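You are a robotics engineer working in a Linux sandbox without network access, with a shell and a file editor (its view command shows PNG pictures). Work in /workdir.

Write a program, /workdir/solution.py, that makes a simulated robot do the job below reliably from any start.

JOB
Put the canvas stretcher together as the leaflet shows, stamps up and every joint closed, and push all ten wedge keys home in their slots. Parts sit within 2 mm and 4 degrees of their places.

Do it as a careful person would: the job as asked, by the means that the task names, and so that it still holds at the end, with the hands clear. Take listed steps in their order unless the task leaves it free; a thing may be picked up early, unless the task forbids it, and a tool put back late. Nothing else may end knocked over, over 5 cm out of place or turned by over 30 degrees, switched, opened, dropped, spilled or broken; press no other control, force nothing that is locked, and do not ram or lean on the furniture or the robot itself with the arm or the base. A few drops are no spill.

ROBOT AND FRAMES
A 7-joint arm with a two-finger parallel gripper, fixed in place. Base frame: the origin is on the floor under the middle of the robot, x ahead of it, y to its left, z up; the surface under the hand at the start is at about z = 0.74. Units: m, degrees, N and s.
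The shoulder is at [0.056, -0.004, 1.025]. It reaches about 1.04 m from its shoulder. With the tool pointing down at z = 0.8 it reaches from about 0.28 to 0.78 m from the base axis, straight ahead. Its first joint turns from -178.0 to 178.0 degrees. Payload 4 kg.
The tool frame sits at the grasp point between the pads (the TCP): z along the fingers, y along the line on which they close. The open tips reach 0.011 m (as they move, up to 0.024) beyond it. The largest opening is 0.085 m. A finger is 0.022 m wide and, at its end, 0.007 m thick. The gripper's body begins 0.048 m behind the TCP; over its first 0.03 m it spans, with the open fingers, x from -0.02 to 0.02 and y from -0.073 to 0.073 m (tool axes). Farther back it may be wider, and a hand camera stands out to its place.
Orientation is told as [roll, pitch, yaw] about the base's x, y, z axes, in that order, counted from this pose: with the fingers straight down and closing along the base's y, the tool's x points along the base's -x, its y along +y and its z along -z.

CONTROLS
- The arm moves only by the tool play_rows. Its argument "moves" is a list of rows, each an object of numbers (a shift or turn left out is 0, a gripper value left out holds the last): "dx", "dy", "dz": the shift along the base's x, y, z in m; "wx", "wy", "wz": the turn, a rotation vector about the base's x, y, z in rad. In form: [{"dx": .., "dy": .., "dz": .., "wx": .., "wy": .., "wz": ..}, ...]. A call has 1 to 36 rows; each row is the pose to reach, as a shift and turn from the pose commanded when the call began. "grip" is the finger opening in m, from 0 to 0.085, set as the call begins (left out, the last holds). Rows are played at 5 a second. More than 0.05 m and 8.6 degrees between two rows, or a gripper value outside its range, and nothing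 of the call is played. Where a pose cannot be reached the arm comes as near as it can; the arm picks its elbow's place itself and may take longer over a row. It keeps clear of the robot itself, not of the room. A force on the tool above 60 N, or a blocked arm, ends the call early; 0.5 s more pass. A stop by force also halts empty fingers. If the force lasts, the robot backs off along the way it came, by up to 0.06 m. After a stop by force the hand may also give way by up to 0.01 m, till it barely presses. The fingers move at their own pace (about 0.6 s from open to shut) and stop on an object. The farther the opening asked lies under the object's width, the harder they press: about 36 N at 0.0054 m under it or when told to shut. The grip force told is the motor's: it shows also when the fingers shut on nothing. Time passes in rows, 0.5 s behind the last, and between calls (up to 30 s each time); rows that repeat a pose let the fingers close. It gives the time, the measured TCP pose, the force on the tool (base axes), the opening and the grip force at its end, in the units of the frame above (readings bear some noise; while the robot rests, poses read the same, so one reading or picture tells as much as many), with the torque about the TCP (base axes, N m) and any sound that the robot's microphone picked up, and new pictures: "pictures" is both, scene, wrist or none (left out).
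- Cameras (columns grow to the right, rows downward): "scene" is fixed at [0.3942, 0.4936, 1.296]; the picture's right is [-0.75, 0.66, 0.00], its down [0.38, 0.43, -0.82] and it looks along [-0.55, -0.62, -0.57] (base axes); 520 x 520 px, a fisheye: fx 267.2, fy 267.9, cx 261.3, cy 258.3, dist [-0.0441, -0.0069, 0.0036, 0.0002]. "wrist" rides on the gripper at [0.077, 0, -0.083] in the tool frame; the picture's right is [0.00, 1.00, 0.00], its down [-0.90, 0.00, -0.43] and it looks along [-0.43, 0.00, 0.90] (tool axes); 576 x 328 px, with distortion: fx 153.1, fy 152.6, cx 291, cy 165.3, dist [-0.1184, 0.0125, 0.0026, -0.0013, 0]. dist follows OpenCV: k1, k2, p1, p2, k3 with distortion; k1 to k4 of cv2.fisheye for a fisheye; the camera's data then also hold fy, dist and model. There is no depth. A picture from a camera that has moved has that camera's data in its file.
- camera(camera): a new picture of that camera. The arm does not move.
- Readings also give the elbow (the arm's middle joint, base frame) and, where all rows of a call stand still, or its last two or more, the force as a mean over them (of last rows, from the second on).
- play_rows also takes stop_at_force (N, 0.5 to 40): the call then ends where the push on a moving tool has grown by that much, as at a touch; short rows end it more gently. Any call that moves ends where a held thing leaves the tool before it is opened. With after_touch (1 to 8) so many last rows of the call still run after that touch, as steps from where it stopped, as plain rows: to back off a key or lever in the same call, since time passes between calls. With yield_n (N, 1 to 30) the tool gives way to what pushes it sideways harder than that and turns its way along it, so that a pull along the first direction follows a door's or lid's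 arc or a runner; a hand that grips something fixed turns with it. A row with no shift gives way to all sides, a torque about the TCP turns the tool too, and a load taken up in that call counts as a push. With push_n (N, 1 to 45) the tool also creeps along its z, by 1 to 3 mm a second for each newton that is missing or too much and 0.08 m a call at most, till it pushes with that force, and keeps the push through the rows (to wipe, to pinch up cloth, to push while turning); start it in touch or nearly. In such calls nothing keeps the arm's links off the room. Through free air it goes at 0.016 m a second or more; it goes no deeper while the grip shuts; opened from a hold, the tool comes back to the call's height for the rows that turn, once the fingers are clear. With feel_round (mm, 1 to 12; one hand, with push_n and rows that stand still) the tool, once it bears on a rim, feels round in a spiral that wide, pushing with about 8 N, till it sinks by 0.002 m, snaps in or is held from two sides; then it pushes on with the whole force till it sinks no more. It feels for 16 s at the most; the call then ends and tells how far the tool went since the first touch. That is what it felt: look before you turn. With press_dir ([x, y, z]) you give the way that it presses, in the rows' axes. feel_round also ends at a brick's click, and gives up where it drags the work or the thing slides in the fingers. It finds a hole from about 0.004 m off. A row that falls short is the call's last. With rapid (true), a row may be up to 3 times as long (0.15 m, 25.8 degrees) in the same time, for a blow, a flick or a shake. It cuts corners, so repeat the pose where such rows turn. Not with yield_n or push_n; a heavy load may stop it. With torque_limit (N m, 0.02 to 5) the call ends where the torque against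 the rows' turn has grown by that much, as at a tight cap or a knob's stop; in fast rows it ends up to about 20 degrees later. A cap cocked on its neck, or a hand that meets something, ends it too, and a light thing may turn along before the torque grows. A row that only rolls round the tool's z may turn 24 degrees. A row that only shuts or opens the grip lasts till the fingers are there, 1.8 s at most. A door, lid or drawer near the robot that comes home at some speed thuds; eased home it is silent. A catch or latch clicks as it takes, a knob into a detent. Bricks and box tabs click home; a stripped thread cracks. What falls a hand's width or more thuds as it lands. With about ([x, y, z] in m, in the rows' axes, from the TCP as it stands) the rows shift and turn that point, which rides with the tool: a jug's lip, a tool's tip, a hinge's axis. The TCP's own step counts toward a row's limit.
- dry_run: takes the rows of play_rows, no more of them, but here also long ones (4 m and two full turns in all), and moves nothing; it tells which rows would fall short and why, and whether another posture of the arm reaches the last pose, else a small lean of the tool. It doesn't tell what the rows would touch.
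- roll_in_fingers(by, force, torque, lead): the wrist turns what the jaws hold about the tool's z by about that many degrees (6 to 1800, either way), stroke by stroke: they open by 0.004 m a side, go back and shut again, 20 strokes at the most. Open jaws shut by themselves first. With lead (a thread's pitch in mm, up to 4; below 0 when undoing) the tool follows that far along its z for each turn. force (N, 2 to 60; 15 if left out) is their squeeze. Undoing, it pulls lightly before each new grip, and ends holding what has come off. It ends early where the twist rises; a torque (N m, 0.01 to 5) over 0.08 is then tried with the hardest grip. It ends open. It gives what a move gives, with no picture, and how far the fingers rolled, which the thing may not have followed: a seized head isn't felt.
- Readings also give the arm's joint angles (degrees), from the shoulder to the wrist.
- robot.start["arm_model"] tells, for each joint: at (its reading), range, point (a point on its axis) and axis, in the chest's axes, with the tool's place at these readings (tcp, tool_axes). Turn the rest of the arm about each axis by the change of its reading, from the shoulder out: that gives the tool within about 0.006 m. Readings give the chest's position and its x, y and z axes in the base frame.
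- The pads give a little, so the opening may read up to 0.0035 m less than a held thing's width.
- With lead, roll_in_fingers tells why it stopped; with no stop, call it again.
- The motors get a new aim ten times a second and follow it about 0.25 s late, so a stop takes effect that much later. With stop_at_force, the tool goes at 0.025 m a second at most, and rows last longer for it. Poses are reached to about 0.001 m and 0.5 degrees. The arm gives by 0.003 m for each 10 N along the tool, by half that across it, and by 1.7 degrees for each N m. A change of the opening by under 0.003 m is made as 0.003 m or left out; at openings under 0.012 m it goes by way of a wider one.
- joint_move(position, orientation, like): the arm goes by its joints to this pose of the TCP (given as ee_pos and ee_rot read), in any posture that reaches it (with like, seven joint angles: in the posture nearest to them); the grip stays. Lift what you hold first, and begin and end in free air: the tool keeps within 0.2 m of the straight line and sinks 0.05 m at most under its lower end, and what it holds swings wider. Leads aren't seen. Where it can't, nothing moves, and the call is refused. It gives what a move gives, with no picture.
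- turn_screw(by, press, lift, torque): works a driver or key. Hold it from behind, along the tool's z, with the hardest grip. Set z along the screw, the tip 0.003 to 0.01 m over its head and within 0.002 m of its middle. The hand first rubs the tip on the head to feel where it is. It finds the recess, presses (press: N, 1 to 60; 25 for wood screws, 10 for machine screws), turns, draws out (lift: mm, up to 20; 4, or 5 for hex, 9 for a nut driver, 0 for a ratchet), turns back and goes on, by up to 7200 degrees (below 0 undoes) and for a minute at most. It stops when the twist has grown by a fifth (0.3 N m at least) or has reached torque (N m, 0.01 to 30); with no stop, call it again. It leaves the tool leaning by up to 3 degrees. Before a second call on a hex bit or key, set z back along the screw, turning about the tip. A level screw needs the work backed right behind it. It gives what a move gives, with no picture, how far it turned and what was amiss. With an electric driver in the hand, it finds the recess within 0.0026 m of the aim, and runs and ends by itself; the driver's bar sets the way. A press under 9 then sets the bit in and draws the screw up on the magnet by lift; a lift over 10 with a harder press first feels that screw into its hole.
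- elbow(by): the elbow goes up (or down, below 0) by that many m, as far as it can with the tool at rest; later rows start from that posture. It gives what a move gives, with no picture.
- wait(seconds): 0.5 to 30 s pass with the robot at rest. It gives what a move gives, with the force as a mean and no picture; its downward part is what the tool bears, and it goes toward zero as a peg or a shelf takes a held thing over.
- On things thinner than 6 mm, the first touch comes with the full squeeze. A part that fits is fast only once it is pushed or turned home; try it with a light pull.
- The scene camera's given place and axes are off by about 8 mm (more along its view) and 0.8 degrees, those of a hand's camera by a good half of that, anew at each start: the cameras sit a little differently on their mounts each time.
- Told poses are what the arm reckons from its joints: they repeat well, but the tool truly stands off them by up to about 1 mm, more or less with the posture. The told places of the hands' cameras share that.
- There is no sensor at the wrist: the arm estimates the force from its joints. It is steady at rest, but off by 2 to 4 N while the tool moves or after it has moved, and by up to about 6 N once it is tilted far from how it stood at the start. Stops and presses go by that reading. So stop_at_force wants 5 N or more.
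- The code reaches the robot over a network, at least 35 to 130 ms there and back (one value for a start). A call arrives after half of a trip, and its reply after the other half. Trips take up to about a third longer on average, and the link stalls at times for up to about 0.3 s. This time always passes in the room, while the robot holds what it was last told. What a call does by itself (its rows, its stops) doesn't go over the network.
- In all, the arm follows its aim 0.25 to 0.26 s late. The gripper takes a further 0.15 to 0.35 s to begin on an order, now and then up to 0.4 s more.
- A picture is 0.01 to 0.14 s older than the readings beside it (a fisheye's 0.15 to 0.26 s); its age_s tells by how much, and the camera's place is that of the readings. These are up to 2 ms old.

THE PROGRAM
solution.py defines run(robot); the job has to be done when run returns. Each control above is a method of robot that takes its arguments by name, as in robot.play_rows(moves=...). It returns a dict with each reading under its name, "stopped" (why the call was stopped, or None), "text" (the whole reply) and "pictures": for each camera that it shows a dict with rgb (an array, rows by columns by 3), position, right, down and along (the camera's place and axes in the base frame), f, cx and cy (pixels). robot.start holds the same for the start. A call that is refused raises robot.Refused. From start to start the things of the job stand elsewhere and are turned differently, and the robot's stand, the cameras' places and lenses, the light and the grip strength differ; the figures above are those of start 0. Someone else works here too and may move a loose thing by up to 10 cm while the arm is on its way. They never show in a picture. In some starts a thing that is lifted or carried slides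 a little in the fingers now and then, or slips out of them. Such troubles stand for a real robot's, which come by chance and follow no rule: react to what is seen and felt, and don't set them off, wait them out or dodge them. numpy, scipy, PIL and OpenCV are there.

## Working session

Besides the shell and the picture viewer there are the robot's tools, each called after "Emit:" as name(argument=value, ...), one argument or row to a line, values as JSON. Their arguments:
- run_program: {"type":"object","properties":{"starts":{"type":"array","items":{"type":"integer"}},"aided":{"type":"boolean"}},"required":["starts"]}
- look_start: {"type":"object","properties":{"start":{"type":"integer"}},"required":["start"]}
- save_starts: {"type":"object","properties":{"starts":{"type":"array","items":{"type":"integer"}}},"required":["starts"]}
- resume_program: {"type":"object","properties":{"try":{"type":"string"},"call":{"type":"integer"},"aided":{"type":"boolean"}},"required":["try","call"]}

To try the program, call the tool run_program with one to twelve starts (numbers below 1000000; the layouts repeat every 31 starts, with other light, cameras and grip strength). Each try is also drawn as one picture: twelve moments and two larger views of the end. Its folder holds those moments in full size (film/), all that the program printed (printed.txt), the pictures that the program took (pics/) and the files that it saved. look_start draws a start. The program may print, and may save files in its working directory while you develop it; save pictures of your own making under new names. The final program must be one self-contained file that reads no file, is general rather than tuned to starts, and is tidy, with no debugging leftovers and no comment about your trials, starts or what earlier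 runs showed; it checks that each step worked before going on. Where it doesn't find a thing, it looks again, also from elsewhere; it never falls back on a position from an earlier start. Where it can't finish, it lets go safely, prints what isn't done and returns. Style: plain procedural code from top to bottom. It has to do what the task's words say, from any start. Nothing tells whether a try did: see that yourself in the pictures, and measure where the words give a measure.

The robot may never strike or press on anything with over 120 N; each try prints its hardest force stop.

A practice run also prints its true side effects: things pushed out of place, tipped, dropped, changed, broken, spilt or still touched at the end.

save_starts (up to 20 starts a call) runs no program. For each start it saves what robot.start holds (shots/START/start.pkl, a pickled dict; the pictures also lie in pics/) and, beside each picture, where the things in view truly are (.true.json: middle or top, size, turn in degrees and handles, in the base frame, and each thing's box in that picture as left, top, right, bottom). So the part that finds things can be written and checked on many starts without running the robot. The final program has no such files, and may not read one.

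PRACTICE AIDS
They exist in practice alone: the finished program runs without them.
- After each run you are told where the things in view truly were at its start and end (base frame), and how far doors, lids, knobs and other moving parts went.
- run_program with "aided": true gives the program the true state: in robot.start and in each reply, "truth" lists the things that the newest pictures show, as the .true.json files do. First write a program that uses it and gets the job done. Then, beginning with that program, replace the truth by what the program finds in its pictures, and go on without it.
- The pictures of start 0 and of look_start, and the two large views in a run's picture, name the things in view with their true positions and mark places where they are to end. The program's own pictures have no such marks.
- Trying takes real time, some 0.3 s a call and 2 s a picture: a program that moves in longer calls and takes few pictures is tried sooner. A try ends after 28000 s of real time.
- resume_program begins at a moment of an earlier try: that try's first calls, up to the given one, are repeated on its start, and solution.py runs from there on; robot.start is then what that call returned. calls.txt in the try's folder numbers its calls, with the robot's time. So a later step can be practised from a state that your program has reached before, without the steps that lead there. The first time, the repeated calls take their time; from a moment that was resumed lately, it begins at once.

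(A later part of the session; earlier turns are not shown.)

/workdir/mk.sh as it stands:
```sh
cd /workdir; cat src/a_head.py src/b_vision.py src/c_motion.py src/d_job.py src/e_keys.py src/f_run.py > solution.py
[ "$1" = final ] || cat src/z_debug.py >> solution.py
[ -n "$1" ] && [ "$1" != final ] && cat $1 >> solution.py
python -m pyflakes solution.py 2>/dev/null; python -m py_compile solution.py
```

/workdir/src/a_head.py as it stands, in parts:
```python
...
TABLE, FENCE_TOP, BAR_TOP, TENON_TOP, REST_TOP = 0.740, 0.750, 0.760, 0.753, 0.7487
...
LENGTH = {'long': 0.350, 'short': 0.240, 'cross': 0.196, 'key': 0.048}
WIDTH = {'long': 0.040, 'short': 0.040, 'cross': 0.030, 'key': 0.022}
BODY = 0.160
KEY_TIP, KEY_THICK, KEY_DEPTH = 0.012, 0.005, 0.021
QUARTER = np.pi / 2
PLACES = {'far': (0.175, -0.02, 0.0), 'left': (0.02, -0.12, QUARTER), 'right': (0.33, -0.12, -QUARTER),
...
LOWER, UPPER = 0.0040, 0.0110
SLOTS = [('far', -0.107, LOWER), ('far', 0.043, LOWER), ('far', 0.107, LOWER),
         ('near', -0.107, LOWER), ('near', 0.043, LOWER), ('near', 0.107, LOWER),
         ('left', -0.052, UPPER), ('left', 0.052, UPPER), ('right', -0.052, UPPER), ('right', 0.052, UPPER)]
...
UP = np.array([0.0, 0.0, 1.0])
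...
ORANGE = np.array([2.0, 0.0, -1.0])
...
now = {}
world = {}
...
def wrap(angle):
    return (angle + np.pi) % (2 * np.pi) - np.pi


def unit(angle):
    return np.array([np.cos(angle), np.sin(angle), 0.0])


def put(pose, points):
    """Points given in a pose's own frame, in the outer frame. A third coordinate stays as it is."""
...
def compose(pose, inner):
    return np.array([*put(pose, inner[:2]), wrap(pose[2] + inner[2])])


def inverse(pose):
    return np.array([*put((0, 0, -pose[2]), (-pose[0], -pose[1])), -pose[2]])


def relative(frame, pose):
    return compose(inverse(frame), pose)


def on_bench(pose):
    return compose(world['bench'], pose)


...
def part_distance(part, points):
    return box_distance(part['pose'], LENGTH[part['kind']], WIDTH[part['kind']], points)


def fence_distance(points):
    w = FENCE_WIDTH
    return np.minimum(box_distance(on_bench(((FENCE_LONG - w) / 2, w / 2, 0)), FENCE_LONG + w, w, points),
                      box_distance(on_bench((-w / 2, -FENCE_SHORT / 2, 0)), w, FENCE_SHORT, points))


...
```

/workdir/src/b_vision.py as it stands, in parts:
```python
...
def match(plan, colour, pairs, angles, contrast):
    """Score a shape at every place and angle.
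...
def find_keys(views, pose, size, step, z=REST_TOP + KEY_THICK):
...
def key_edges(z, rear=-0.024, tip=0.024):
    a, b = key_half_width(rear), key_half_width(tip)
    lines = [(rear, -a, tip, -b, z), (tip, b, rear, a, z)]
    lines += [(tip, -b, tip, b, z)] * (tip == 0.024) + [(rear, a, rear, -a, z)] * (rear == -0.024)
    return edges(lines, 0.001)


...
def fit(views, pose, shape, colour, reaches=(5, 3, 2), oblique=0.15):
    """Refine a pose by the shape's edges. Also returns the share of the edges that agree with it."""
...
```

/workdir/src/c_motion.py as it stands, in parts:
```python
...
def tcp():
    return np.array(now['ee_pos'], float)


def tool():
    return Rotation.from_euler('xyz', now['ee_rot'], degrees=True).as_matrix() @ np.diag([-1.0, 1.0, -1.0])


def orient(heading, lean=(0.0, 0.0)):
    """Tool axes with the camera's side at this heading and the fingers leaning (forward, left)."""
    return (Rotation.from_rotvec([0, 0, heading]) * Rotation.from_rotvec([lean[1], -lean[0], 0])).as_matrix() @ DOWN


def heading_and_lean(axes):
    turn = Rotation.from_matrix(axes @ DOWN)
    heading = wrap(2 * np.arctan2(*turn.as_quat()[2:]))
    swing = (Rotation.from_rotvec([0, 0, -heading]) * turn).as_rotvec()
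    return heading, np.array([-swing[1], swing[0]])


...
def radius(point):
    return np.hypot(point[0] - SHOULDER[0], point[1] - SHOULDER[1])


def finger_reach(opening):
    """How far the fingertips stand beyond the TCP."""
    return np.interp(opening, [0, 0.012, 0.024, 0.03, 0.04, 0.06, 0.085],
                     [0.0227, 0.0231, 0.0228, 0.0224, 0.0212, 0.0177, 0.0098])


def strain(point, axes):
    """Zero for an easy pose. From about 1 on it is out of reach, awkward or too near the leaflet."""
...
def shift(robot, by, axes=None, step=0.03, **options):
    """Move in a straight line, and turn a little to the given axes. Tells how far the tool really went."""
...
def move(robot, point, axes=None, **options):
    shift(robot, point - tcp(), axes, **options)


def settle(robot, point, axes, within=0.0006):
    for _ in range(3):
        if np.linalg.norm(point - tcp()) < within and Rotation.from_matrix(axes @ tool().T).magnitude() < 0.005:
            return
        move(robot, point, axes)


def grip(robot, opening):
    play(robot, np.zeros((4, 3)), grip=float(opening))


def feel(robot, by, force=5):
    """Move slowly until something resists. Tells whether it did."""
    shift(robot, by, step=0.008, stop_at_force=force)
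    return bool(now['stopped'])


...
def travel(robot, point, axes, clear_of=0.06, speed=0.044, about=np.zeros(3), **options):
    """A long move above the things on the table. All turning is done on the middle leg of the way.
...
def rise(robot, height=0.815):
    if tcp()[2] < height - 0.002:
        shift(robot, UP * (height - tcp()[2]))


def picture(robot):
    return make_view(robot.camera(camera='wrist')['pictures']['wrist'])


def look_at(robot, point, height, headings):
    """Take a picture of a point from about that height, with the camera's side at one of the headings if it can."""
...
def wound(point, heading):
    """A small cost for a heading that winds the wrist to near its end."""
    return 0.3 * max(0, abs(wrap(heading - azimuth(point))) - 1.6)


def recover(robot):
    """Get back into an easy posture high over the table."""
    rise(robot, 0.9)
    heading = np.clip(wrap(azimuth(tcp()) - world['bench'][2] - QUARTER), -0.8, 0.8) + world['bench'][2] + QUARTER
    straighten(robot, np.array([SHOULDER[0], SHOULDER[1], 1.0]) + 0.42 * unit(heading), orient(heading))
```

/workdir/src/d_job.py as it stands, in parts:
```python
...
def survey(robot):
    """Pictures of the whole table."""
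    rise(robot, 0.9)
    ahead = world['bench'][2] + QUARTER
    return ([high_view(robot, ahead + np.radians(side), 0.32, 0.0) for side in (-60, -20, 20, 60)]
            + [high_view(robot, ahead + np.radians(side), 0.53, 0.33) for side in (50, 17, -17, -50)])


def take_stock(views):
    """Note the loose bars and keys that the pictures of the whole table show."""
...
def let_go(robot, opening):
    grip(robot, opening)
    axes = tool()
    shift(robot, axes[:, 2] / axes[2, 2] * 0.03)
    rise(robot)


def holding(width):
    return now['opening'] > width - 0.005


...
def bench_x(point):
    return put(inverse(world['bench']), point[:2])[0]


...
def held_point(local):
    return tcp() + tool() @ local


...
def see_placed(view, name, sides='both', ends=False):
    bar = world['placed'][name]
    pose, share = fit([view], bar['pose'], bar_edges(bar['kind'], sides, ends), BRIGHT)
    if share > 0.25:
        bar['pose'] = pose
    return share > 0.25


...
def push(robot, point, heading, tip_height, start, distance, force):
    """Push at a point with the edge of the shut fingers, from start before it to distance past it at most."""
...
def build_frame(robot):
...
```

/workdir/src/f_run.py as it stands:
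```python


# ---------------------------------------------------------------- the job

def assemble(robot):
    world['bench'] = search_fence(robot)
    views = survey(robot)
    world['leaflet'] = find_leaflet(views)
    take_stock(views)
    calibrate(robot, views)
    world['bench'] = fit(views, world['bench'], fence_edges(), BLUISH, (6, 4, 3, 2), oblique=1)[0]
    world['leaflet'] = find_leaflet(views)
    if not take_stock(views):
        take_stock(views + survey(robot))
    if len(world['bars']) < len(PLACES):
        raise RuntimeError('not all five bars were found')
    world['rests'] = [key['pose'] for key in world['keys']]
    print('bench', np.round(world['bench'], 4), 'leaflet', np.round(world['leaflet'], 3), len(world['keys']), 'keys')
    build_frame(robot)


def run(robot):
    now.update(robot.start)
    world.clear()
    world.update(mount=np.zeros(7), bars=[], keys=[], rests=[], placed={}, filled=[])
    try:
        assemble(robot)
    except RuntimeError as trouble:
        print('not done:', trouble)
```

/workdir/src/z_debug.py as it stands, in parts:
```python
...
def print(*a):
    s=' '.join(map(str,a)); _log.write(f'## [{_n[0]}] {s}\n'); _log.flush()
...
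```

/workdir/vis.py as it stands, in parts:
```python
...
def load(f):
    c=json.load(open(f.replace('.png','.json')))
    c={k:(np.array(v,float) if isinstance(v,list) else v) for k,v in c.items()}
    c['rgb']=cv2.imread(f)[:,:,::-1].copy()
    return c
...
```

View /workdir/v/a.png

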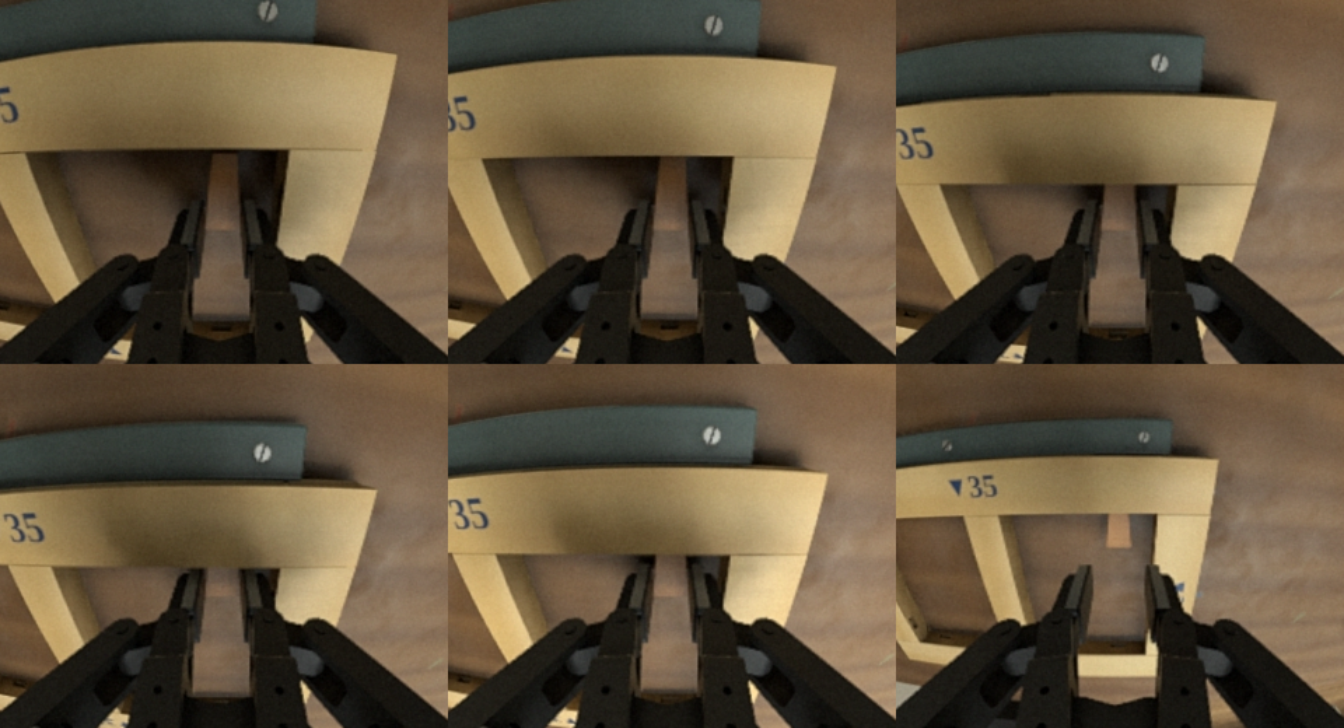

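```bash
cd /workdir; cat > src/e_keys.py <<'E'


# ---------------------------------------------------------------- picking keys up

def mouth(slot):
    """The middle of a slot's mouth, facing into the slot."""
    return compose(world['placed'][slot[0]]['pose'], (slot[1], -0.02, QUARTER))


def home_pose(slot):
    return compose(mouth(slot), (KEY_DEPTH - LENGTH['key'] / 2, 0, 0))


def in_a_slot(pose):
    return any(np.hypot(*(home_pose(slot) - pose)[:2]) < 0.02 for slot in world['filled'])


def see_key(robot, key):
    """Look at a loose key from above and note its pose. Follows it if it has been moved."""
    top = key.get('floor', REST_TOP) + KEY_THICK
    for height, size, step in ((0.14, 0.13, 0.001), (0.28, 0.32, 0.0015), (0.14, 0.13, 0.001)):
        pose = key['pose']
        view = look_at(robot, pose, height, [pose[2], pose[2] + QUARTER, pose[2] - QUARTER])
        found = [k for k in find_keys([view], pose, (size, size), step, top) if k['score'] > 0.42 and not in_a_slot(k['pose'])
                 and all(other is key or np.hypot(*(other['pose'] - k['pose'])[:2]) > 0.015 for other in world['keys'])]
        if found:
            seen = min(found, key=lambda k: np.hypot(*(k['pose'] - pose)[:2]))
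            key['pose'], share = fit([view], seen['pose'], key_edges(top), ORANGE, (4, 3, 2), oblique=0.5)
            print('  key at', np.round(key['pose'], 4), f'shape {seen["score"]:.2f} edges {share:.2f}')
            if height < 0.2 and np.hypot(*(key['pose'] - pose)[:2]) < 0.025:
                return True
        elif height > 0.2:
            break
    return False


def key_hold(pose, floor, turn, lean):
    """TCP, tool axes and opening that hold a key: by its wide end, or by both ends if turn is a quarter."""
    by_ends = abs(np.sin(turn)) > 0.5
    width = LENGTH['key'] if by_ends else WIDTH['key']
    axes = orient(pose[2] + turn, (lean, 0))
    pad = np.array([(x, 0, finger_reach(width) - z) for x in np.linspace(-0.011, 0.011, 12)
                    for z in np.linspace(0, 0.02, 21)]) @ axes.T
    z = (max(TABLE + 0.001, floor - 0.005) if by_ends else floor + 0.0005) - pad[:, 2].min()
    contact = pad[np.abs(pad[:, 2] + z - floor - KEY_THICK / 2) < KEY_THICK / 2].mean(0)
    return np.array([*put(pose, (0 if by_ends else -KEY_GRIP, 0)) - contact[:2], z]), axes, width


def key_hold_cost(key, turn, lean):
    point, axes, width = key_hold(key['pose'], key.get('floor', REST_TOP), turn, lean)
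    fingers = np.array([(x, side * (width / 2 + y), finger_reach(width))
                        for x in (-0.011, 0, 0.011) for y in (0.003, 0.012) for side in (-1, 1)]) @ axes.T + point
    others = [k for k in world['keys'] if k is not key] + list(world['placed'].values())
    others += [{'kind': 'key', 'pose': home_pose(slot)} for slot in world['filled']]
    room = min([part_distance(other, fingers).min() for other in others if part_distance(other, key['pose'][:2]) > 0]
               + [fence_distance(fingers).min() if fence_distance(key['pose'][:2]) > 0 else 1])
    return max(strain(point, axes), strain(point + UP * 0.03, axes)) + 300 * max(0, 0.001 - room)


def grasp_key(robot, key, turn=0.0, lean=0.0):
    """Go down on a key and shut the fingers. Tells whether they hold it."""
    point, axes, width = key_hold(key['pose'], key.get('floor', REST_TOP), turn, lean)
    down = axes[:, 2] / -axes[2, 2]
    if not travel(robot, point - down * (0.8 - point[2]), axes, grip=width + 0.01):
        recover(robot)
        return False
    clear = max(0.006, BAR_TOP + 0.003 - key.get('floor', REST_TOP))
    move(robot, point - down * clear, axes)
    settle(robot, point - down * clear, axes, 0.001)
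    if feel(robot, down * (clear + 0.012 * (turn == 0 and lean == 0)), 5):
        shift(robot, UP * 0.0013)
    grip(robot, 0)
    if abs(now['opening'] - width) < 0.003:
        shift(robot, UP * (CARRY - tcp()[2]), step=0.015)
        return True
    print('  the key is not between the fingers')
    let_go(robot, width + 0.01)
    return False


def window(slot):
    """The middle of the free space in the frame's window next to a slot."""
    return on_bench((0.113 if bench_x(mouth(slot)) < 0.175 else 0.237, -0.12, 0))


def lay_key(robot, key, slot, turn=0.0, lean=0.0):
    """Lay the held key down in the frame's window, where it is easy to take. Tells whether it got there."""
    options = []
    for angle in world['bench'][2] + np.radians(np.arange(0, 360, 30)):
        pose = np.array([*window(slot)[:2], wrap(angle)])
        point, axes, width = key_hold(pose, TABLE, turn, lean)
        cost = 3 * strain(point, axes) + wound(point, angle + turn) + wound(point, angle)
        options.append((cost + 0.05 * abs(wrap(angle - key['pose'][2])), pose, point, axes))
    _, pose, point, axes = min(options, key=lambda option: option[0])
    rise(robot, CARRY)
    travel(robot, point + UP * (CARRY - point[2]), axes, speed=0.035)
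    held = holding(width)
    if held:
        move(robot, point + UP * 0.008, axes)
        if feel(robot, -UP * 0.016, 5):
            shift(robot, UP * 0.0008)
        key.update(pose=pose, floor=TABLE)
    let_go(robot, width + 0.01)
    return held


def fetch_key(robot, key, slot):
    """Bring a key that an upright hand cannot take into the frame's window. Tells whether it is still known where it is."""
    holds = [(turn, lean) for turn in (QUARTER, -QUARTER, 0.0, np.pi) for lean in np.arange(0, 0.8, 0.08)]
    costs = [key_hold_cost(key, *hold) for hold in holds]
    costs = [cost + 10 * max(0, cost - 0.9) + 2 * lean + 0.3 * (abs(np.sin(turn)) < 0.5) + 1.5 * key.get('tried', []).count(turn)
             for cost, (turn, lean) in zip(costs, holds)]
    turn, lean = holds[int(np.argmin(costs))]
    print(f'fetching a key, hand turned by {np.degrees(turn):.0f} and leaning by {np.degrees(lean):.0f} degrees')
    if grasp_key(robot, key, turn, lean):
        return lay_key(robot, key, slot, turn, lean)
    key['tried'] = key.get('tried', []) + [turn]
    return True


# ---------------------------------------------------------------- pushing keys home

def see_side(robot, name):
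    """Measure one side of the frame from above, the hand turned as it is to put keys into that side."""
    bar = world['placed'][name]
    view = look_at(robot, put(bar['pose'], (0, -0.025)), 0.17, [bar['pose'][2] + QUARTER])
    if bar['kind'] == 'long':
        see_placed(view, name, ends=True)
    else:
        for other in (name, 'far', 'near'):
            see_placed(view, other, 'outer')
        middle = (world['placed']['far']['pose'] + world['placed']['near']['pose']) / 2
        bar['pose'] = compose(bar['pose'], (relative(bar['pose'], middle)[0], 0, 0))
    return view


def key_error(view, slot):
    """How a key in a slot stands off its home, as (deeper, to the left, turn). None if there is no key."""
    home, top = home_pose(slot), TABLE + slot[2] + KEY_THICK - 0.0007
    best = None
    for out in (0.0, 0.004, 0.008, 0.012, 0.016):
        shape = key_edges(top, tip=out - 0.001)
        pose, share = fit([view], compose(home, (-out, 0, 0)), shape, ORANGE, (3, 2), oblique=0.5)
        share = min(share, fit([view], pose, shape[shape[:, 3] < -0.9], ORANGE, (2,), oblique=0.5)[1])
        if share > 0.4 and (best is None or share > best[0] + 0.1):
            best = (share, relative(home, pose))
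    return None if best is None else best[1]


def see_held_key(robot):
    """Measure the key in the fingers, which touches the table. Returns its pose, or None, and the picture."""
    view = picture(robot)
    guess = compose((*tcp()[:2], heading_and_lean(tool())[0]), (KEY_GRIP, 0, 0))
    pose, share = fit([view], guess, key_edges(TABLE + KEY_THICK, rear=-0.004), ORANGE, (7, 4, 2), oblique=0.5)
    x, y, angle = relative(guess, pose)
    print(f'  in the hand: {1000 * x:.1f} and {1000 * y:.1f} mm, {np.degrees(angle):.1f} degrees off, edges {share:.2f}')
    return (pose if share > 0.5 and abs(x) < 0.0045 and abs(angle) < 0.08 else None), view


def depth_of(tip, slot):
    return put(inverse(mouth(slot)), held_point(tip)[:2])[0]


def run_up(robot, tip, axes, slot, height):
    """Bring the held key's tip to the slot's mouth in small steps, keeping to its line and height."""
    line = mouth(slot)
    for _ in range(14):
        x, y = put(inverse(line), held_point(tip)[:2])
        if x > -0.0015:
            return
        shift(robot, unit(line[2]) * min(0.002, -0.0007 - x) - 0.6 * (unit(line[2] + QUARTER) * y + UP * (tcp()[2] - height)))


def find_slot(robot, tip, axes, slot, height):
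    """Put the held key's tip a little way into the slot, trying at several heights."""
    start = mouth(slot)
    ahead = unit(start[2])
    for up in (0, 0.0006, -0.0006, 0.0012, -0.0012):
        goal = np.array([*put(mouth(slot), (-0.012, 0)), height + up]) - (axes @ tip) * (1, 1, 0)
        move(robot, goal, axes, step=0.015)
        run_up(robot, tip, axes, slot, height + up)
        z = tcp()[2]
        way = PROBE - depth_of(tip, slot)
        lag = way - shift(robot, ahead * way, step=0.001) @ ahead
        see_placed(picture(robot), slot[0])
        depth = depth_of(tip, slot)
        print(f'  at {1000 * (z - height):.1f} mm the key is {1000 * depth:.1f} mm in')
        if depth > PROBE / 2:
            return True
        shift(robot, -ahead * (lag + 0.003))
        if relative(start, mouth(slot))[0] > 0.008:
            break
    return False


def insert_key(robot, key, slot):
    """Carry the held key to its slot and slide it in. Tells 'in', 'laid down' or 'lost'."""
    name, x, level = slot
    line = mouth(slot)
    ahead, axes = unit(line[2]), orient(line[2])
    spot = compose(line if level == LOWER else mouth((name, 0.0)), (-0.017 - LENGTH['key'] / 2, 0, 0))
    point = key_hold(spot, TABLE, 0.0, 0.0)[0]
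    if not travel(robot, point + UP * (CARRY - point[2]), axes, speed=0.035) and holding(WIDTH['key']):
        travel(robot, point + UP * (CARRY - point[2]), axes, speed=0.035)
    if holding(WIDTH['key']):
        move(robot, point + UP * 0.008, axes)
        settle(robot, point + UP * 0.008, axes, 0.001)
        feel(robot, -UP * 0.016, 5)
    if not holding(WIDTH['key']):
        print('  the key has slipped out')
        let_go(robot, 0.03)
        return 'lost'
    height = tcp()[2] + level
    pose, view = see_held_key(robot)
    see_placed(view, name)
    if pose is not None and abs(height - level - point[2]) < 0.0035:
        tip = tool().T @ (np.array([*put(pose, (LENGTH['key'] / 2, 0)), TABLE]) - tcp())
        axes = orient(heading_and_lean(tool())[0] + wrap(mouth(slot)[2] - pose[2]))
        shift(robot, UP * level)
        if find_slot(robot, tip, axes, slot, height):
            way = KEY_DEPTH - depth_of(tip, slot) + (0.005 if name in FENCED else -0.001)
            lag = way - shift(robot, ahead * way, step=0.002) @ ahead
            if lag > 0.001:
                shift(robot, -ahead * lag)
            let_go(robot, 0.03)
            return 'in'
        shift(robot, -ahead * 0.006)
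    return 'laid down' if lay_key(robot, key, slot) else 'lost'


def pinch(robot, slot, out):
    """Squeeze a key home between its end and the bar's back, and press the bar against the frame."""
    name, x, level = slot
    span = WIDTH['long'] + LENGTH['key'] - KEY_DEPTH
    opening = min(0.085, span + 0.01 + 2 * out)
    middle = compose(mouth(slot), (WIDTH['long'] - span / 2, 0, 0))
    options = []
    for heading in (middle[2] + QUARTER, middle[2] - QUARTER):
        point = np.array([*middle[:2], TABLE + level - 0.002 * (level == LOWER) + finger_reach(span)])
        options.append((strain(point, orient(heading)) + wound(point, heading), point, orient(heading)))
    _, point, axes = min(options, key=lambda option: option[0])
    if not travel(robot, point + UP * (0.8 - point[2]), axes, grip=float(opening)):
        return recover(robot)
    move(robot, point + UP * (BAR_TOP - TABLE - level + 0.004), axes)
    if not feel(robot, point - tcp(), 6):
        grip(robot, 0)
        print(f'  pinched to {1000 * now["opening"]:.1f} mm')
        feel(robot, -unit(middle[2]) * 0.02, 7)
    let_go(robot, span + 0.008)


def seat_key(robot, slot):
    """See that a key is home, and press it home if it is not. Tells whether there is a key in the slot."""
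    for attempt in range(4):
        error = key_error(see_side(robot, slot[0]), slot)
        if error is None:
            return False
        x, y, angle = error
        print(f'  key {-1000 * x:.1f} mm short of home, {1000 * y:.1f} mm aside, {np.degrees(angle):.1f} degrees')
        if x > -0.001 and abs(y) < 0.0013 and abs(angle) < 0.035 and (attempt or slot[0] in FENCED):
            return True
        if slot[0] in FENCED:
            rear = compose(home_pose(slot), (min(x, 0) - LENGTH['key'] / 2, 0, 0))
            push(robot, rear, rear[2], TABLE + slot[2] - 0.002 * (slot[2] == LOWER), 0.006, 0.008 - min(x, 0), 12)
        else:
            pinch(robot, slot, max(0, -x))
    print('  this key may not be quite home')
    return True


def next_key(robot, slot):
    """The key to take next: any that lies astray, else the one easiest to reach."""
    for _ in range(3):
        if world['keys']:
            return min(world['keys'], key=lambda key: (
                any(np.hypot(*(key['pose'] - rest)[:2]) < 0.01 for rest in world['rests']), radius(key['pose'])))
        take_stock(survey(robot))
    raise RuntimeError('a key was not found')


def set_key(robot, slot):
    for _ in range(10):
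        key = next_key(robot, slot)
        if not see_key(robot, key):
            outcome = 'lost'
        elif key_hold_cost(key, 0.0, 0.0) > 0.7 or key.get('tried', []).count(0.0) > 1:
            outcome = 'laid down' if fetch_key(robot, key, slot) else 'lost'
        elif grasp_key(robot, key):
            outcome = insert_key(robot, key, slot)
        else:
            key['tried'] = key.get('tried', []) + [0.0]
            continue
        if outcome == 'in' and seat_key(robot, slot):
            world['keys'] = [k for k in world['keys'] if k is not key]
            world['filled'].append(slot)
            return
        if outcome == 'laid down':
            key['tried'] = []
        else:
            take_stock(survey(robot))
    raise RuntimeError(f'a key would not go into the {slot[0]} bar')


def set_keys(robot):
    for number, slot in enumerate(SLOTS):
        if slot in world['filled']:
            continue
        print(f'key {number + 1}')
        if not number or SLOTS[number - 1][0] != slot[0]:
            see_side(robot, slot[0])
        set_key(robot, slot)
E
python - <<'E'
s=open('/workdir/src/a_head.py').read()
s=s.replace("KEY_TIP, KEY_THICK, KEY_DEPTH = 0.012, 0.005, 0.021\n","KEY_TIP, KEY_THICK, KEY_DEPTH, KEY_GRIP = 0.012, 0.005, 0.021, 0.015\nCARRY, PROBE = 0.797, 0.004\nFENCED = ('far', 'left')\n")
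open('/workdir/src/a_head.py','w').write(s)
s=open('/workdir/src/f_run.py').read()
s=s.replace("    build_frame(robot)\n","    build_frame(robot)\n    set_keys(robot)\n")
open('/workdir/src/f_run.py','w').write(s)
E
cat > x_res.py <<'E'

def assemble(robot):
    world.update(_pk.load(open('/workdir/runs/016_start1/w_end.pkl','rb')))
    set_keys(robot)
E
python - <<'E'
import pickle,base64
def res(pkl,body,out='/workdir/x_res.py'):
    b=base64.b64encode(open(pkl,'rb').read()).decode()
    open(out,'w').write(f"\nimport base64\ndef assemble(robot):\n    world.update(_pk.loads(base64.b64decode('{b}')))\n    {body}\n")
res('/workdir/runs/016_start1/w_end.pkl','set_keys(robot)')
E
cat > res.py <<'E'
import sys,base64,os
b=base64.b64encode(open(sys.argv[1],'rb').read()).decode()
body=open(sys.argv[2]).read() if os.path.exists(sys.argv[2]) else '    '+sys.argv[2]
open('/workdir/x_res.py','w').write(f"\nimport base64\ndef assemble(robot):\n    world.update(_pk.loads(base64.b64decode('{b}')))\n{body}\n")
os.system('bash /workdir/mk.sh x_res.py')
E
python res.py runs/016_start1/w_end.pkl 'set_keys(robot)'; tail -3 runs/016_start1/calls.txt | cut -c1-200
```

```text
248 370.1 s play_rows
249 371.6 s play_rows
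250 371.6 s camera
```

Emit:
resume_program(
  try="016_start1",
  call=249,
  aided=true,
)

```text
start 1: the program ran to its end; ended at 1116 s after 720 calls; force stops 4, the hardest at 64 N; side effects: none; picture: runs/017_start1/film.png
truly, at the start (base frame, m): short stretcher bar middle [0.407, 0.026, 0.75], turned 18.0 degrees; short stretcher bar middle [0.449, -0.415, 0.75], turned 6.0 degrees; crossbar middle [0.38, 0.249, 0.75], turned -98.0 degrees; long stretcher bar middle [0.469, -0.324, 0.75], turned 172.0 degrees; wedge key middle [0.413, 0.407, 0.751], turned 180.0 degrees; wedge key middle [0.396, -0.511, 0.751], turned -20.0 degrees; wedge key middle [0.465, 0.407, 0.751], turned 180.0 degrees; wedge key middle [0.445, -0.528, 0.751], turned -20.0 degrees; wedge key middle [0.517, 0.407, 0.751], turned 180.0 degrees; wedge key middle [0.494, -0.546, 0.751], turned -20.0 degrees; wedge key middle [0.569, 0.407, 0.751], turned 180.0 degrees; wedge key middle [0.543, -0.564, 0.751], turned -20.0 degrees; wedge key middle [0.621, 0.407, 0.751], turned 180.0 degrees; wedge key middle [0.591, -0.581, 0.751], turned -20.0 degrees; long stretcher bar middle [0.57, -0.07, 0.75], turned -90.0 degrees; leaflet middle [0.81, 0.028, 0.873], turned -89.0 degrees
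truly, at the end (base frame, m): short stretcher bar middle [0.471, 0.085, 0.75], turned 0.0 degrees; short stretcher bar middle [0.467, -0.251, 0.75], turned 170.0 degrees; crossbar middle [0.47, -0.07, 0.75], turned 180.0 degrees; long stretcher bar middle [0.369, -0.07, 0.75], turned 89.0 degrees; wedge key middle [0.547, 0.036, 0.746], turned -90.0 degrees; wedge key middle [0.396, -0.511, 0.751], turned -20.0 degrees; wedge key middle [0.547, -0.114, 0.746], turned -90.0 degrees; wedge key middle [0.445, -0.528, 0.751], turned -20.0 degrees; wedge key middle [0.474, -0.13, 0.742], turned -89.0 degrees; wedge key middle [0.494, -0.546, 0.751], turned -20.0 degrees; wedge key middle [0.569, 0.407, 0.751], turned 180.0 degrees; wedge key middle [0.543, -0.564, 0.751], turned -20.0 degrees; wedge key middle [0.591, -0.581, 0.751], turned -20.0 degrees; long stretcher bar middle [0.57, -0.071, 0.75], turned -90.0 degrees; leaflet middle [0.81, 0.028, 0.873], turned -89.0 degrees; key rest middle [0.493, -0.548, 0.744], turned -110.0 degrees
## [720] not done: a key would not go into the far bar
```

```bash
cd /workdir; grep "##" runs/017_start1/log.txt | cut -c4-110 | head -90; grep -n "N;\|above\|force on the tool" runs/017_start1/log.txt | grep -v feel | cut -c1-220 | head
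```

```text
[0] key 1
[4]   key at [ 0.4116  0.4068 -1.5691] shape 0.96 edges 0.85
[17]   in the hand: -0.2 and 0.0 mm, 0.3 degrees off, edges 0.82
[27]   at 0.1 mm the key is 4.0 mm in
[34]   key 0.9 mm short of home, 0.5 mm aside, -0.2 degrees
[34] key 2
[36]   key at [ 0.4639  0.4072 -1.57  ] shape 0.96 edges 0.92
[50]   in the hand: 0.5 and 0.3 mm, 1.4 degrees off, edges 0.82
[60]   at -0.4 mm the key is 1.3 mm in
[70]   at 0.4 mm the key is 1.4 mm in
[80]   at 0.0 mm the key is 1.0 mm in
[90]   at 1.3 mm the key is 1.4 mm in
[100]   at -1.1 mm the key is 1.6 mm in
[112]   key at [ 0.4723 -0.1293 -1.5178] shape 0.91 edges 1.00
[122]   in the hand: 0.9 and -0.6 mm, -1.3 degrees off, edges 0.81
[132]   at -0.1 mm the key is 0.8 mm in
[142]   at 0.6 mm the key is 1.2 mm in
[152]   at -0.5 mm the key is 1.3 mm in
[162]   at 0.7 mm the key is 0.9 mm in
[172]   at -1.1 mm the key is 1.5 mm in
[184]   key at [ 0.4715 -0.1305 -1.5764] shape 0.91 edges 1.00
[199]   in the hand: 1.0 and -0.7 mm, 0.8 degrees off, edges 0.91
[209]   at 0.6 mm the key is 0.7 mm in
[219]   at 0.4 mm the key is 1.1 mm in
[229]   at -0.2 mm the key is 1.1 mm in
[239]   at 1.8 mm the key is 1.2 mm in
[249]   at -1.9 mm the key is 0.8 mm in
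[261]   key at [ 0.4719 -0.1305 -1.5697] shape 0.92 edges 1.00
[272]   in the hand: 0.1 and 0.0 mm, 0.3 degrees off, edges 0.81
[281]   at -0.5 mm the key is 3.4 mm in
[288]   key 0.4 mm short of home, -0.2 mm aside, 0.5 degrees
[288] key 3
[290]   key at [ 0.5161  0.407  -1.585 ] shape 0.94 edges 0.80
[297]   stopped: stopped in row 10: the held thing left the tool; the commanded pose is now the measured on
[297]   the key has slipped out
[318]   key at [ 0.5154  0.2595 -1.028 ] shape 0.88 edges 0.85
[333]   in the hand: 0.3 and 0.3 mm, 2.6 degrees off, edges 0.82
[342]   at 0.1 mm the key is 1.3 mm in
[352]   at 1.2 mm the key is 1.3 mm in
[362]   at 0.0 mm the key is 1.1 mm in
[372]   at 1.0 mm the key is 1.2 mm in
[382]   at -1.4 mm the key is 1.5 mm in
[394]   key at [ 0.4724 -0.1283 -0.9917] shape 0.90 edges 0.99
[403]   stopped: stopped in row 10: the held thing left the tool; the commanded pose is now the measured on
[403]   the key has slipped out
[424]   key at [ 0.4951 -0.1738 -0.3636] shape 0.88 edges 0.82
[439]   in the hand: 2.5 and -0.2 mm, 0.8 degrees off, edges 0.93
[449]   at -1.0 mm the key is 1.1 mm in
[459]   at 1.4 mm the key is 0.7 mm in
[469]   at 0.0 mm the key is 0.8 mm in
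[479]   at 1.4 mm the key is 0.7 mm in
[489]   at -1.7 mm the key is 0.9 mm in
[501]   key at [ 0.4735 -0.1313 -0.5025] shape 0.91 edges 1.00
[514]   in the hand: 0.5 and -0.5 mm, -0.0 degrees off, edges 0.85
[524]   at -0.3 mm the key is 1.0 mm in
[534]   at 0.6 mm the key is 1.2 mm in
[544]   at -0.1 mm the key is 1.0 mm in
[553]   at 1.3 mm the key is 1.2 mm in
[563]   at -1.0 mm the key is 1.2 mm in
[575]   key at [ 0.4715 -0.1303 -0.5154] shape 0.91 edges 1.00
[586]   stopped: stopped in row 1: the force on the tool passed its limit at 60 N (the readings are from af
[591]   in the hand: -3.3 and 1.7 mm, -2.2 degrees off, edges 0.53
[601]   key at [ 0.4711 -0.131  -0.4982] shape 0.90 edges 1.00
[616]   in the hand: -3.2 and 1.8 mm, -1.1 degrees off, edges 0.57
[618]   stopped: stopped in row 7: the held thing left the tool; the commanded pose is now the measured one
[639]   key at [ 0.4609 -0.123   0.0225] shape 0.89 edges 0.83
[649]   stopped: stopped in row 1: the force on the tool passed its limit at 62 N (the readings are from af
[652]   in the hand: -3.9 and -1.1 mm, 6.2 degrees off, edges 0.56
[662]   key at [ 0.4733 -0.129   0.0566] shape 0.93 edges 1.00
[673]   stopped: stopped in row 1: the force on the tool passed its limit at 62 N (the readings are from af
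[676]   in the hand: -3.3 and 1.1 mm, 0.7 degrees off, edges 0.53
[678]   stopped: stopped in row 3: the held thing left the tool; the commanded pose is now the measured one
[699]   key at [ 0.4691 -0.1584  0.2589] shape 0.91 edges 0.82
[709]   stopped: stopped in row 1: the force on the tool passed its limit at 64 N (the readings are from af
[712]   in the hand: -3.3 and 1.2 mm, 2.0 degrees off, edges 0.57
[720] not done: a key would not go into the far bar
1231:586 955.4 shift<move<insert_key<set_key d=[-0.3, -0.1, -24.8] [0.4934, -0.2153, 0.7767] [-0.1, -0.5, 180.0] F[-0.6, 0.2, 0.1] op0.0221 [-29, 43, -4, 97, 5, 39, 22] stopped in row 1: the force on the tool passed its 
1233:## [586]   stopped: stopped in row 1: the force on the tool passed its limit at 60 N (the readings are from after the stop); the commanded pose is now the measured one
1363:649 1031.3 shift<move<settle<insert_key d=[-1.5, 0.7, -10.8] [0.4969, -0.2209, 0.7824] [0.8, -0.3, 179.9] F[-1.2, 1.2, 3.7] op0.0221 [-28, 43, -2, 96, 3, 40, 23] stopped in row 1: the force on the tool passed its li
1365:## [649]   stopped: stopped in row 1: the force on the tool passed its limit at 62 N (the readings are from after the stop); the commanded pose is now the measured one
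1414:673 1054.2 shift<move<settle<insert_key d=[0.0, 0.8, -10.9] [0.4953, -0.2211, 0.7822] [0.8, -0.3, 179.9] F[-1.1, 1.1, 5.0] op0.0221 [-27, 43, -2, 97, 3, 39, 23] stopped in row 1: the force on the tool passed its lim
1416:## [673]   stopped: stopped in row 1: the force on the tool passed its limit at 62 N (the readings are from after the stop); the commanded pose is now the measured one
1490:709 1105.7 shift<move<settle<insert_key d=[-0.7, 0.5, -10.9] [0.496, -0.2231, 0.7822] [0.7, 0.2, 179.9] F[-1.9, 1.2, 3.9] op0.0221 [-27, 42, 0, 97, 1, 39, 25] stopped in row 1: the force on the tool passed its limit
1492:## [709]   stopped: stopped in row 1: the force on the tool passed its limit at 64 N (the readings are from after the stop); the commanded pose is now the measured one
```

```bash
cd /workdir; cat > lg.py <<'E'
import sys,re,glob
d=glob.glob(f'runs/{sys.argv[1]}*')[0]; a,b=int(sys.argv[2]),int(sys.argv[3]); flt=sys.argv[4] if len(sys.argv)>4 else 'wlsc'
n=0
for l in open(d+'/log.txt'):
    m=re.match(r'(\d+) ',l)
    if m: n=int(m.group(1))
    if a<=n<=b:
        if l.startswith('   T'):
            it=[x for x in re.findall(r'[a-z]\[[^\]]*\]\S*',l) if x[0] in flt]
            if it: print('     T',' '.join(it).replace(', ',','))
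        else:
            l=re.sub(r'shift<|move<|<set_keys?|<insert_key|<assemble|<run\b','',l.rstrip()).replace(', ',',')
            l=re.sub(r' \[-?\d+(,-?\d+){6}\]','',l) if 'J' not in flt else l
            print(l[:175])
E
python lg.py 017 5 62 w | grep -v "^     T.*0.751\]" | cut -c1-170
```

```text
5 379.8 travel<grasp_key<g d=[77.4,14.1,-17.8] [0.4122,0.422,0.7997] [0.1,-0.2,90.2] F[0.0,0.6,0.9] op0.032
6 380.7 grasp_key d=[-0.6,-0.2,-13.3] [0.4117,0.4209,0.7862] [0.1,-0.2,90.3] F[0.4,0.7,1.6] op0.032
7 381.5 settle<grasp_key d=[-0.1,0.9,0.1] [0.4114,0.422,0.7862] [0.0,0.3,89.8] F[0.3,0.5,0.9] op0.032
8 382.2 settle<grasp_key d=[0.2,-0.2,0.1] [0.4114,0.4218,0.7861] [0.1,-0.2,90.3] F[0.7,0.5,0.4] op0.032
9 383.0 settle<grasp_key d=[0.2,0.0,0.2] [0.4116,0.4218,0.7865] [0.0,0.3,89.8] F[1.0,0.4,0.3] op0.032
10 384.6 feel<grasp_key d=[0.0,0.0,-26.3] [0.4125,0.4219,0.7704] [0.0,0.3,89.8] F[1.5,-0.3,0.9] op0.032 stopped in row 4: the force on the tool changed by as much a
11 385.4 grasp_key<g d=[0.0,0.0,1.3] [0.4121,0.4218,0.7716] [0.0,0.3,89.8] F[1.5,0.0,-0.3] op0.032
12 387.3 grip<grasp_key<g d=[0.0,0.0,0.0] [0.412,0.4218,0.7718] [0.0,0.3,89.8] F[1.4,0.1,0.0] op0.0221
13 388.3 grasp_key<g d=[0.0,0.0,25.2] [0.4115,0.422,0.7971] [0.0,0.3,89.8] F[-0.1,-0.5,-1.7] op0.0221
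14 393.4 travel<g d=[82.5,-384.6,-0.1] [0.4941,0.037,0.7963] [-0.2,-0.1,-179.9] F[0.0,0.2,-0.1] op0.0221
15 394.2 insert_key d=[-0.1,0.4,-25.0] [0.4946,0.038,0.7718] [-0.1,-0.1,-179.9] F[-0.5,-1.3,-0.1] op0.0221
16 395.5 feel d=[-0.0,-0.0,-16.0] [0.4939,0.0373,0.7631] [-0.2,-0.1,-179.9] F[-0.1,-0.4,0.5] op0.0221 stopped in row 2: the force on the tool changed by as much a
     T w[0.508,0.037,0.743]-89/0
17 PIC picture<see_held_key<g
     T w[0.508,0.037,0.743]-89/0
## [17]   in the hand: -0.2 and 0.0 mm,0.3 degrees off,edges 0.82
18 396.4 insert_key<g d=[0.0,0.0,4.0] [0.4941,0.0373,0.7673] [-0.2,-0.1,-179.9] F[-0.1,-0.4,-0.8] op0.0221
     T w[0.508,0.037,0.747]-89/0
19 397.1 find_slot d=[4.8,1.3,-0.2] [0.4991,0.0393,0.7671] [0.3,0.0,-180.0] F[0.0,-0.1,-0.3] op0.0221
     T w[0.513,0.039,0.747]-89/1
20 397.9 run_up<find_slot d=[2.0,-0.4,0.0] [0.5011,0.0387,0.767] [0.3,0.0,-179.9] F[-0.3,-0.2,-0.3] op0.0221
     T w[0.516,0.038,0.746]-89/1
21 398.6 run_up<find_slot d=[2.0,-0.1,0.1] [0.5028,0.039,0.7667] [0.3,0.0,-179.9] F[-0.2,-0.3,-0.3] op0.0221
     T w[0.517,0.039,0.746]-89/1
22 399.3 run_up<find_slot d=[2.0,-0.3,0.2] [0.505,0.0383,0.7665] [0.3,0.0,-179.9] F[-0.5,-0.1,-0.5] op0.0221
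     T w[0.519,0.038,0.746]-89/0
23 400.1 run_up<find_slot d=[2.0,0.1,0.4] [0.5069,0.0388,0.7678] [0.3,0.0,-179.9] F[-0.4,-0.1,-0.4] op0.0221
     T w[0.521,0.038,0.747]-89/1
24 400.8 run_up<find_slot d=[2.0,-0.1,-0.4] [0.5091,0.0381,0.7674] [0.3,0.0,-179.9] F[-0.4,-0.1,-0.4] op0.0221
     T w[0.523,0.038,0.747]-89/1
25 401.6 run_up<find_slot d=[1.1,0.3,-0.2] [0.5099,0.0383,0.7672] [0.3,0.0,-179.9] F[-0.3,-0.3,-0.4] op0.0221
     T w[0.524,0.038,0.747]-89/1
26 403.1 find_slot d=[5.0,0.0,0.0] [0.5148,0.0381,0.7668] [0.3,0.0,-179.9] F[-0.3,0.0,0.3] op0.0221
     T w[0.529,0.038,0.746]-89/1
27 PIC picture<find_slot<g
     T w[0.529,0.038,0.746]-89/1
## [27]   at 0.1 mm the key is 4.0 mm in
28 406.2 insert_key<g d=[22.0,0.0,0.0] [0.5329,0.0381,0.7663] [0.4,-0.6,179.9] F[-7.5,-2.5,2.8] op0.0221
     T w[0.547,0.038,0.746]-90/0
29 406.9 insert_key<g d=[-3.9,-0.0,-0.0] [0.5327,0.0382,0.7667] [0.4,-0.2,180.0] F[-3.0,-1.7,-0.2] op0.0221
     T w[0.547,0.038,0.746]-90/1
30 408.7 grip<let_go d=[0.0,0.0,0.0] [0.5349,0.0376,0.7673] [0.3,0.4,180.0] F[0.4,-2.7,1.1] op0.0299
     T w[0.547,0.038,0.746]-90/2
31 409.6 let_go d=[-0.2,0.2,30.0] [0.5324,0.0391,0.7973] [0.3,0.1,-180.0] F[-0.4,-0.2,1.0] op0.0303
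     T w[0.547,0.038,0.746]-90/2
32 410.4 rise<let_go d=[0.0,0.0,17.7] [0.5329,0.0392,0.8145] [0.3,0.0,-180.0] F[-0.8,-0.1,-0.2] op0.0303
     T w[0.547,0.038,0.746]-90/2
33 411.9 travel<look_at<see_side<seat_key d=[-65.1,-107.9,32.5] [0.4674,-0.0689,0.8475] [-0.1,0.0,180.0] F[0.5,-0.5,0.0] op0.0303
     T w[0.547,0.038,0.746]-90/2
34 PIC picture<look_at<see_side<seat_key
     T w[0.547,0.038,0.746]-90/2
## [34]   key 0.9 mm short of home,0.5 mm aside,-0.2 degrees
## [34] key 2
35 415.6 travel<look_at<see_key d=[-80.6,476.6,-30.5] [0.3868,0.4077,0.8161] [0.0,0.0,180.0] F[1.0,0.3,-0.3] op0.0303
     T w[0.547,0.038,0.746]-90/2
36 PIC picture<look_at<see_key<g
## [36]   key at [ 0.4639  0.4072 -1.57  ] shape 0.96 edges 0.92
37 419.0 travel<grasp_key<g d=[77.1,14.5,-16.1] [0.4644,0.4215,0.8002] [0.1,0.0,90.2] F[-0.1,-0.7,0.0] op0.0303
38 419.9 grasp_key d=[-0.5,0.7,-13.9] [0.4644,0.4229,0.7866] [0.1,0.0,90.4] F[-0.1,-0.7,0.3] op0.0303
39 420.7 settle<grasp_key d=[-0.5,-0.7,-0.2] [0.4633,0.4225,0.7863] [0.0,0.0,89.9] F[-0.1,-0.5,0.1] op0.0303
40 422.3 feel<grasp_key d=[0.0,0.0,-26.3] [0.4635,0.4218,0.7707] [0.1,0.0,89.9] F[0.3,-0.4,0.5] op0.0309 stopped in row 4: the force on the tool changed by as much a
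41 423.0 grasp_key<g d=[0.0,0.0,1.3] [0.4636,0.4218,0.7716] [0.1,0.0,89.9] F[0.4,0.0,-0.2] op0.0303
42 425.0 grip<grasp_key<g d=[0.0,0.0,0.0] [0.4636,0.4218,0.7718] [0.0,0.0,89.9] F[0.3,0.1,0.3] op0.0221
43 425.9 grasp_key<g d=[0.0,0.0,25.2] [0.4636,0.4215,0.7971] [0.1,0.0,89.9] F[0.7,0.4,-0.7] op0.0221
44 431.5 travel<g d=[30.6,-534.2,-0.1] [0.494,-0.1127,0.7967] [-0.3,-0.1,179.9] F[0.1,0.8,-1.1] op0.0221
45 432.2 insert_key d=[0.2,-0.0,-25.3] [0.4938,-0.1126,0.7716] [0.2,0.1,-179.6] F[-0.3,0.0,-1.0] op0.0221
46 433.0 settle d=[0.4,-0.1,-0.2] [0.4947,-0.1123,0.7714] [-0.3,0.0,179.9] F[0.2,-0.1,-0.9] op0.0221
47 433.7 settle d=[-0.5,-0.4,-0.0] [0.4941,-0.1127,0.7718] [0.2,0.1,179.9] F[0.5,-0.3,-0.6] op0.0221
48 434.5 settle d=[0.1,-0.0,-0.5] [0.4943,-0.1127,0.7702] [-0.3,0.0,-179.6] F[0.5,-0.9,-0.5] op0.0221
     T w[0.547,0.038,0.746]-90/2 w[0.509,-0.112,0.749]-88/0
49 435.7 feel d=[-0.0,-0.0,-16.0] [0.4943,-0.1126,0.7631] [-0.3,0.0,-179.6] F[0.9,-1.3,-0.3] op0.0221 stopped in row 2: the force on the tool changed by as much a
     T w[0.547,0.038,0.746]-90/2 w[0.509,-0.112,0.743]-88/0
50 PIC picture<see_held_key<g
     T w[0.547,0.038,0.746]-90/2 w[0.509,-0.112,0.743]-88/0
## [50]   in the hand: 0.5 and 0.3 mm,1.4 degrees off,edges 0.82
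51 436.6 insert_key<g d=[0.0,0.0,4.0] [0.494,-0.1126,0.7676] [-0.3,0.0,-179.6] F[0.4,-1.3,-0.7] op0.0221
     T w[0.547,0.038,0.746]-90/2 w[0.509,-0.112,0.747]-88/0
52 437.4 find_slot d=[4.2,-3.5,-0.5] [0.4992,-0.1165,0.7667] [0.2,0.2,178.4] F[1.4,-0.4,-0.7] op0.0221
     T w[0.547,0.038,0.746]-90/2 w[0.514,-0.117,0.746]-90/1
53 438.1 run_up<find_slot d=[2.0,0.4,0.2] [0.5008,-0.1158,0.7666] [0.2,0.2,178.5] F[1.5,-0.7,-0.9] op0.0221
     T w[0.547,0.038,0.746]-90/2 w[0.515,-0.116,0.746]-90/1
54 438.9 run_up<find_slot d=[2.0,-0.1,0.3] [0.5026,-0.1158,0.7677] [0.2,0.2,178.5] F[1.4,-1.2,-0.6] op0.0221
     T w[0.547,0.038,0.746]-90/2 w[0.517,-0.116,0.747]-90/1
55 439.6 run_up<find_slot d=[2.0,-0.1,-0.4] [0.504,-0.1159,0.7666] [0.2,0.1,178.5] F[0.8,-1.3,-0.6] op0.0221
     T w[0.547,0.038,0.746]-90/2 w[0.519,-0.116,0.746]-90/1
56 440.4 run_up<find_slot d=[2.0,-0.0,0.3] [0.5065,-0.1165,0.767] [0.2,0.1,178.5] F[1.0,-1.1,-0.6] op0.0221
     T w[0.547,0.038,0.746]-90/2 w[0.521,-0.117,0.746]-90/1
57 441.1 run_up<find_slot d=[2.0,0.3,0.1] [0.5084,-0.1159,0.7669] [0.2,0.1,178.5] F[0.8,-1.1,-0.3] op0.0221
     T w[0.547,0.038,0.746]-90/2 w[0.523,-0.116,0.746]-90/1
58 441.9 run_up<find_slot d=[1.1,-0.0,0.1] [0.5091,-0.1158,0.7667] [0.2,0.1,178.5] F[0.6,-1.3,-0.4] op0.0221
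     T w[0.547,0.038,0.746]-90/2 w[0.524,-0.116,0.746]-90/1
59 443.6 find_slot d=[5.1,0.0,0.0] [0.512,-0.1156,0.7661] [0.1,-0.5,178.4] F[-5.0,-0.9,0.6] op0.0221
     T w[0.547,0.038,0.746]-90/2 w[0.526,-0.116,0.746]-90/1
60 PIC picture<find_slot<g
     T w[0.547,0.038,0.746]-90/2 w[0.526,-0.116,0.746]-90/1
## [60]   at -0.4 mm the key is 1.3 mm in
61 444.4 find_slot d=[-5.2,-0.0,-0.0] [0.51,-0.116,0.7674] [0.2,0.0,178.5] F[0.3,-1.3,-0.3] op0.0221
     T w[0.547,0.038,0.746]-90/2 w[0.524,-0.116,0.747]-89/2
62 445.2 find_slot d=[-11.6,0.5,0.3] [0.4977,-0.1153,0.7674] [0.2,0.0,178.5] F[-0.2,-1.2,-0.6] op0.0221
     T w[0.547,0.038,0.746]-90/2 w[0.512,-0.116,0.748]-89/2
```

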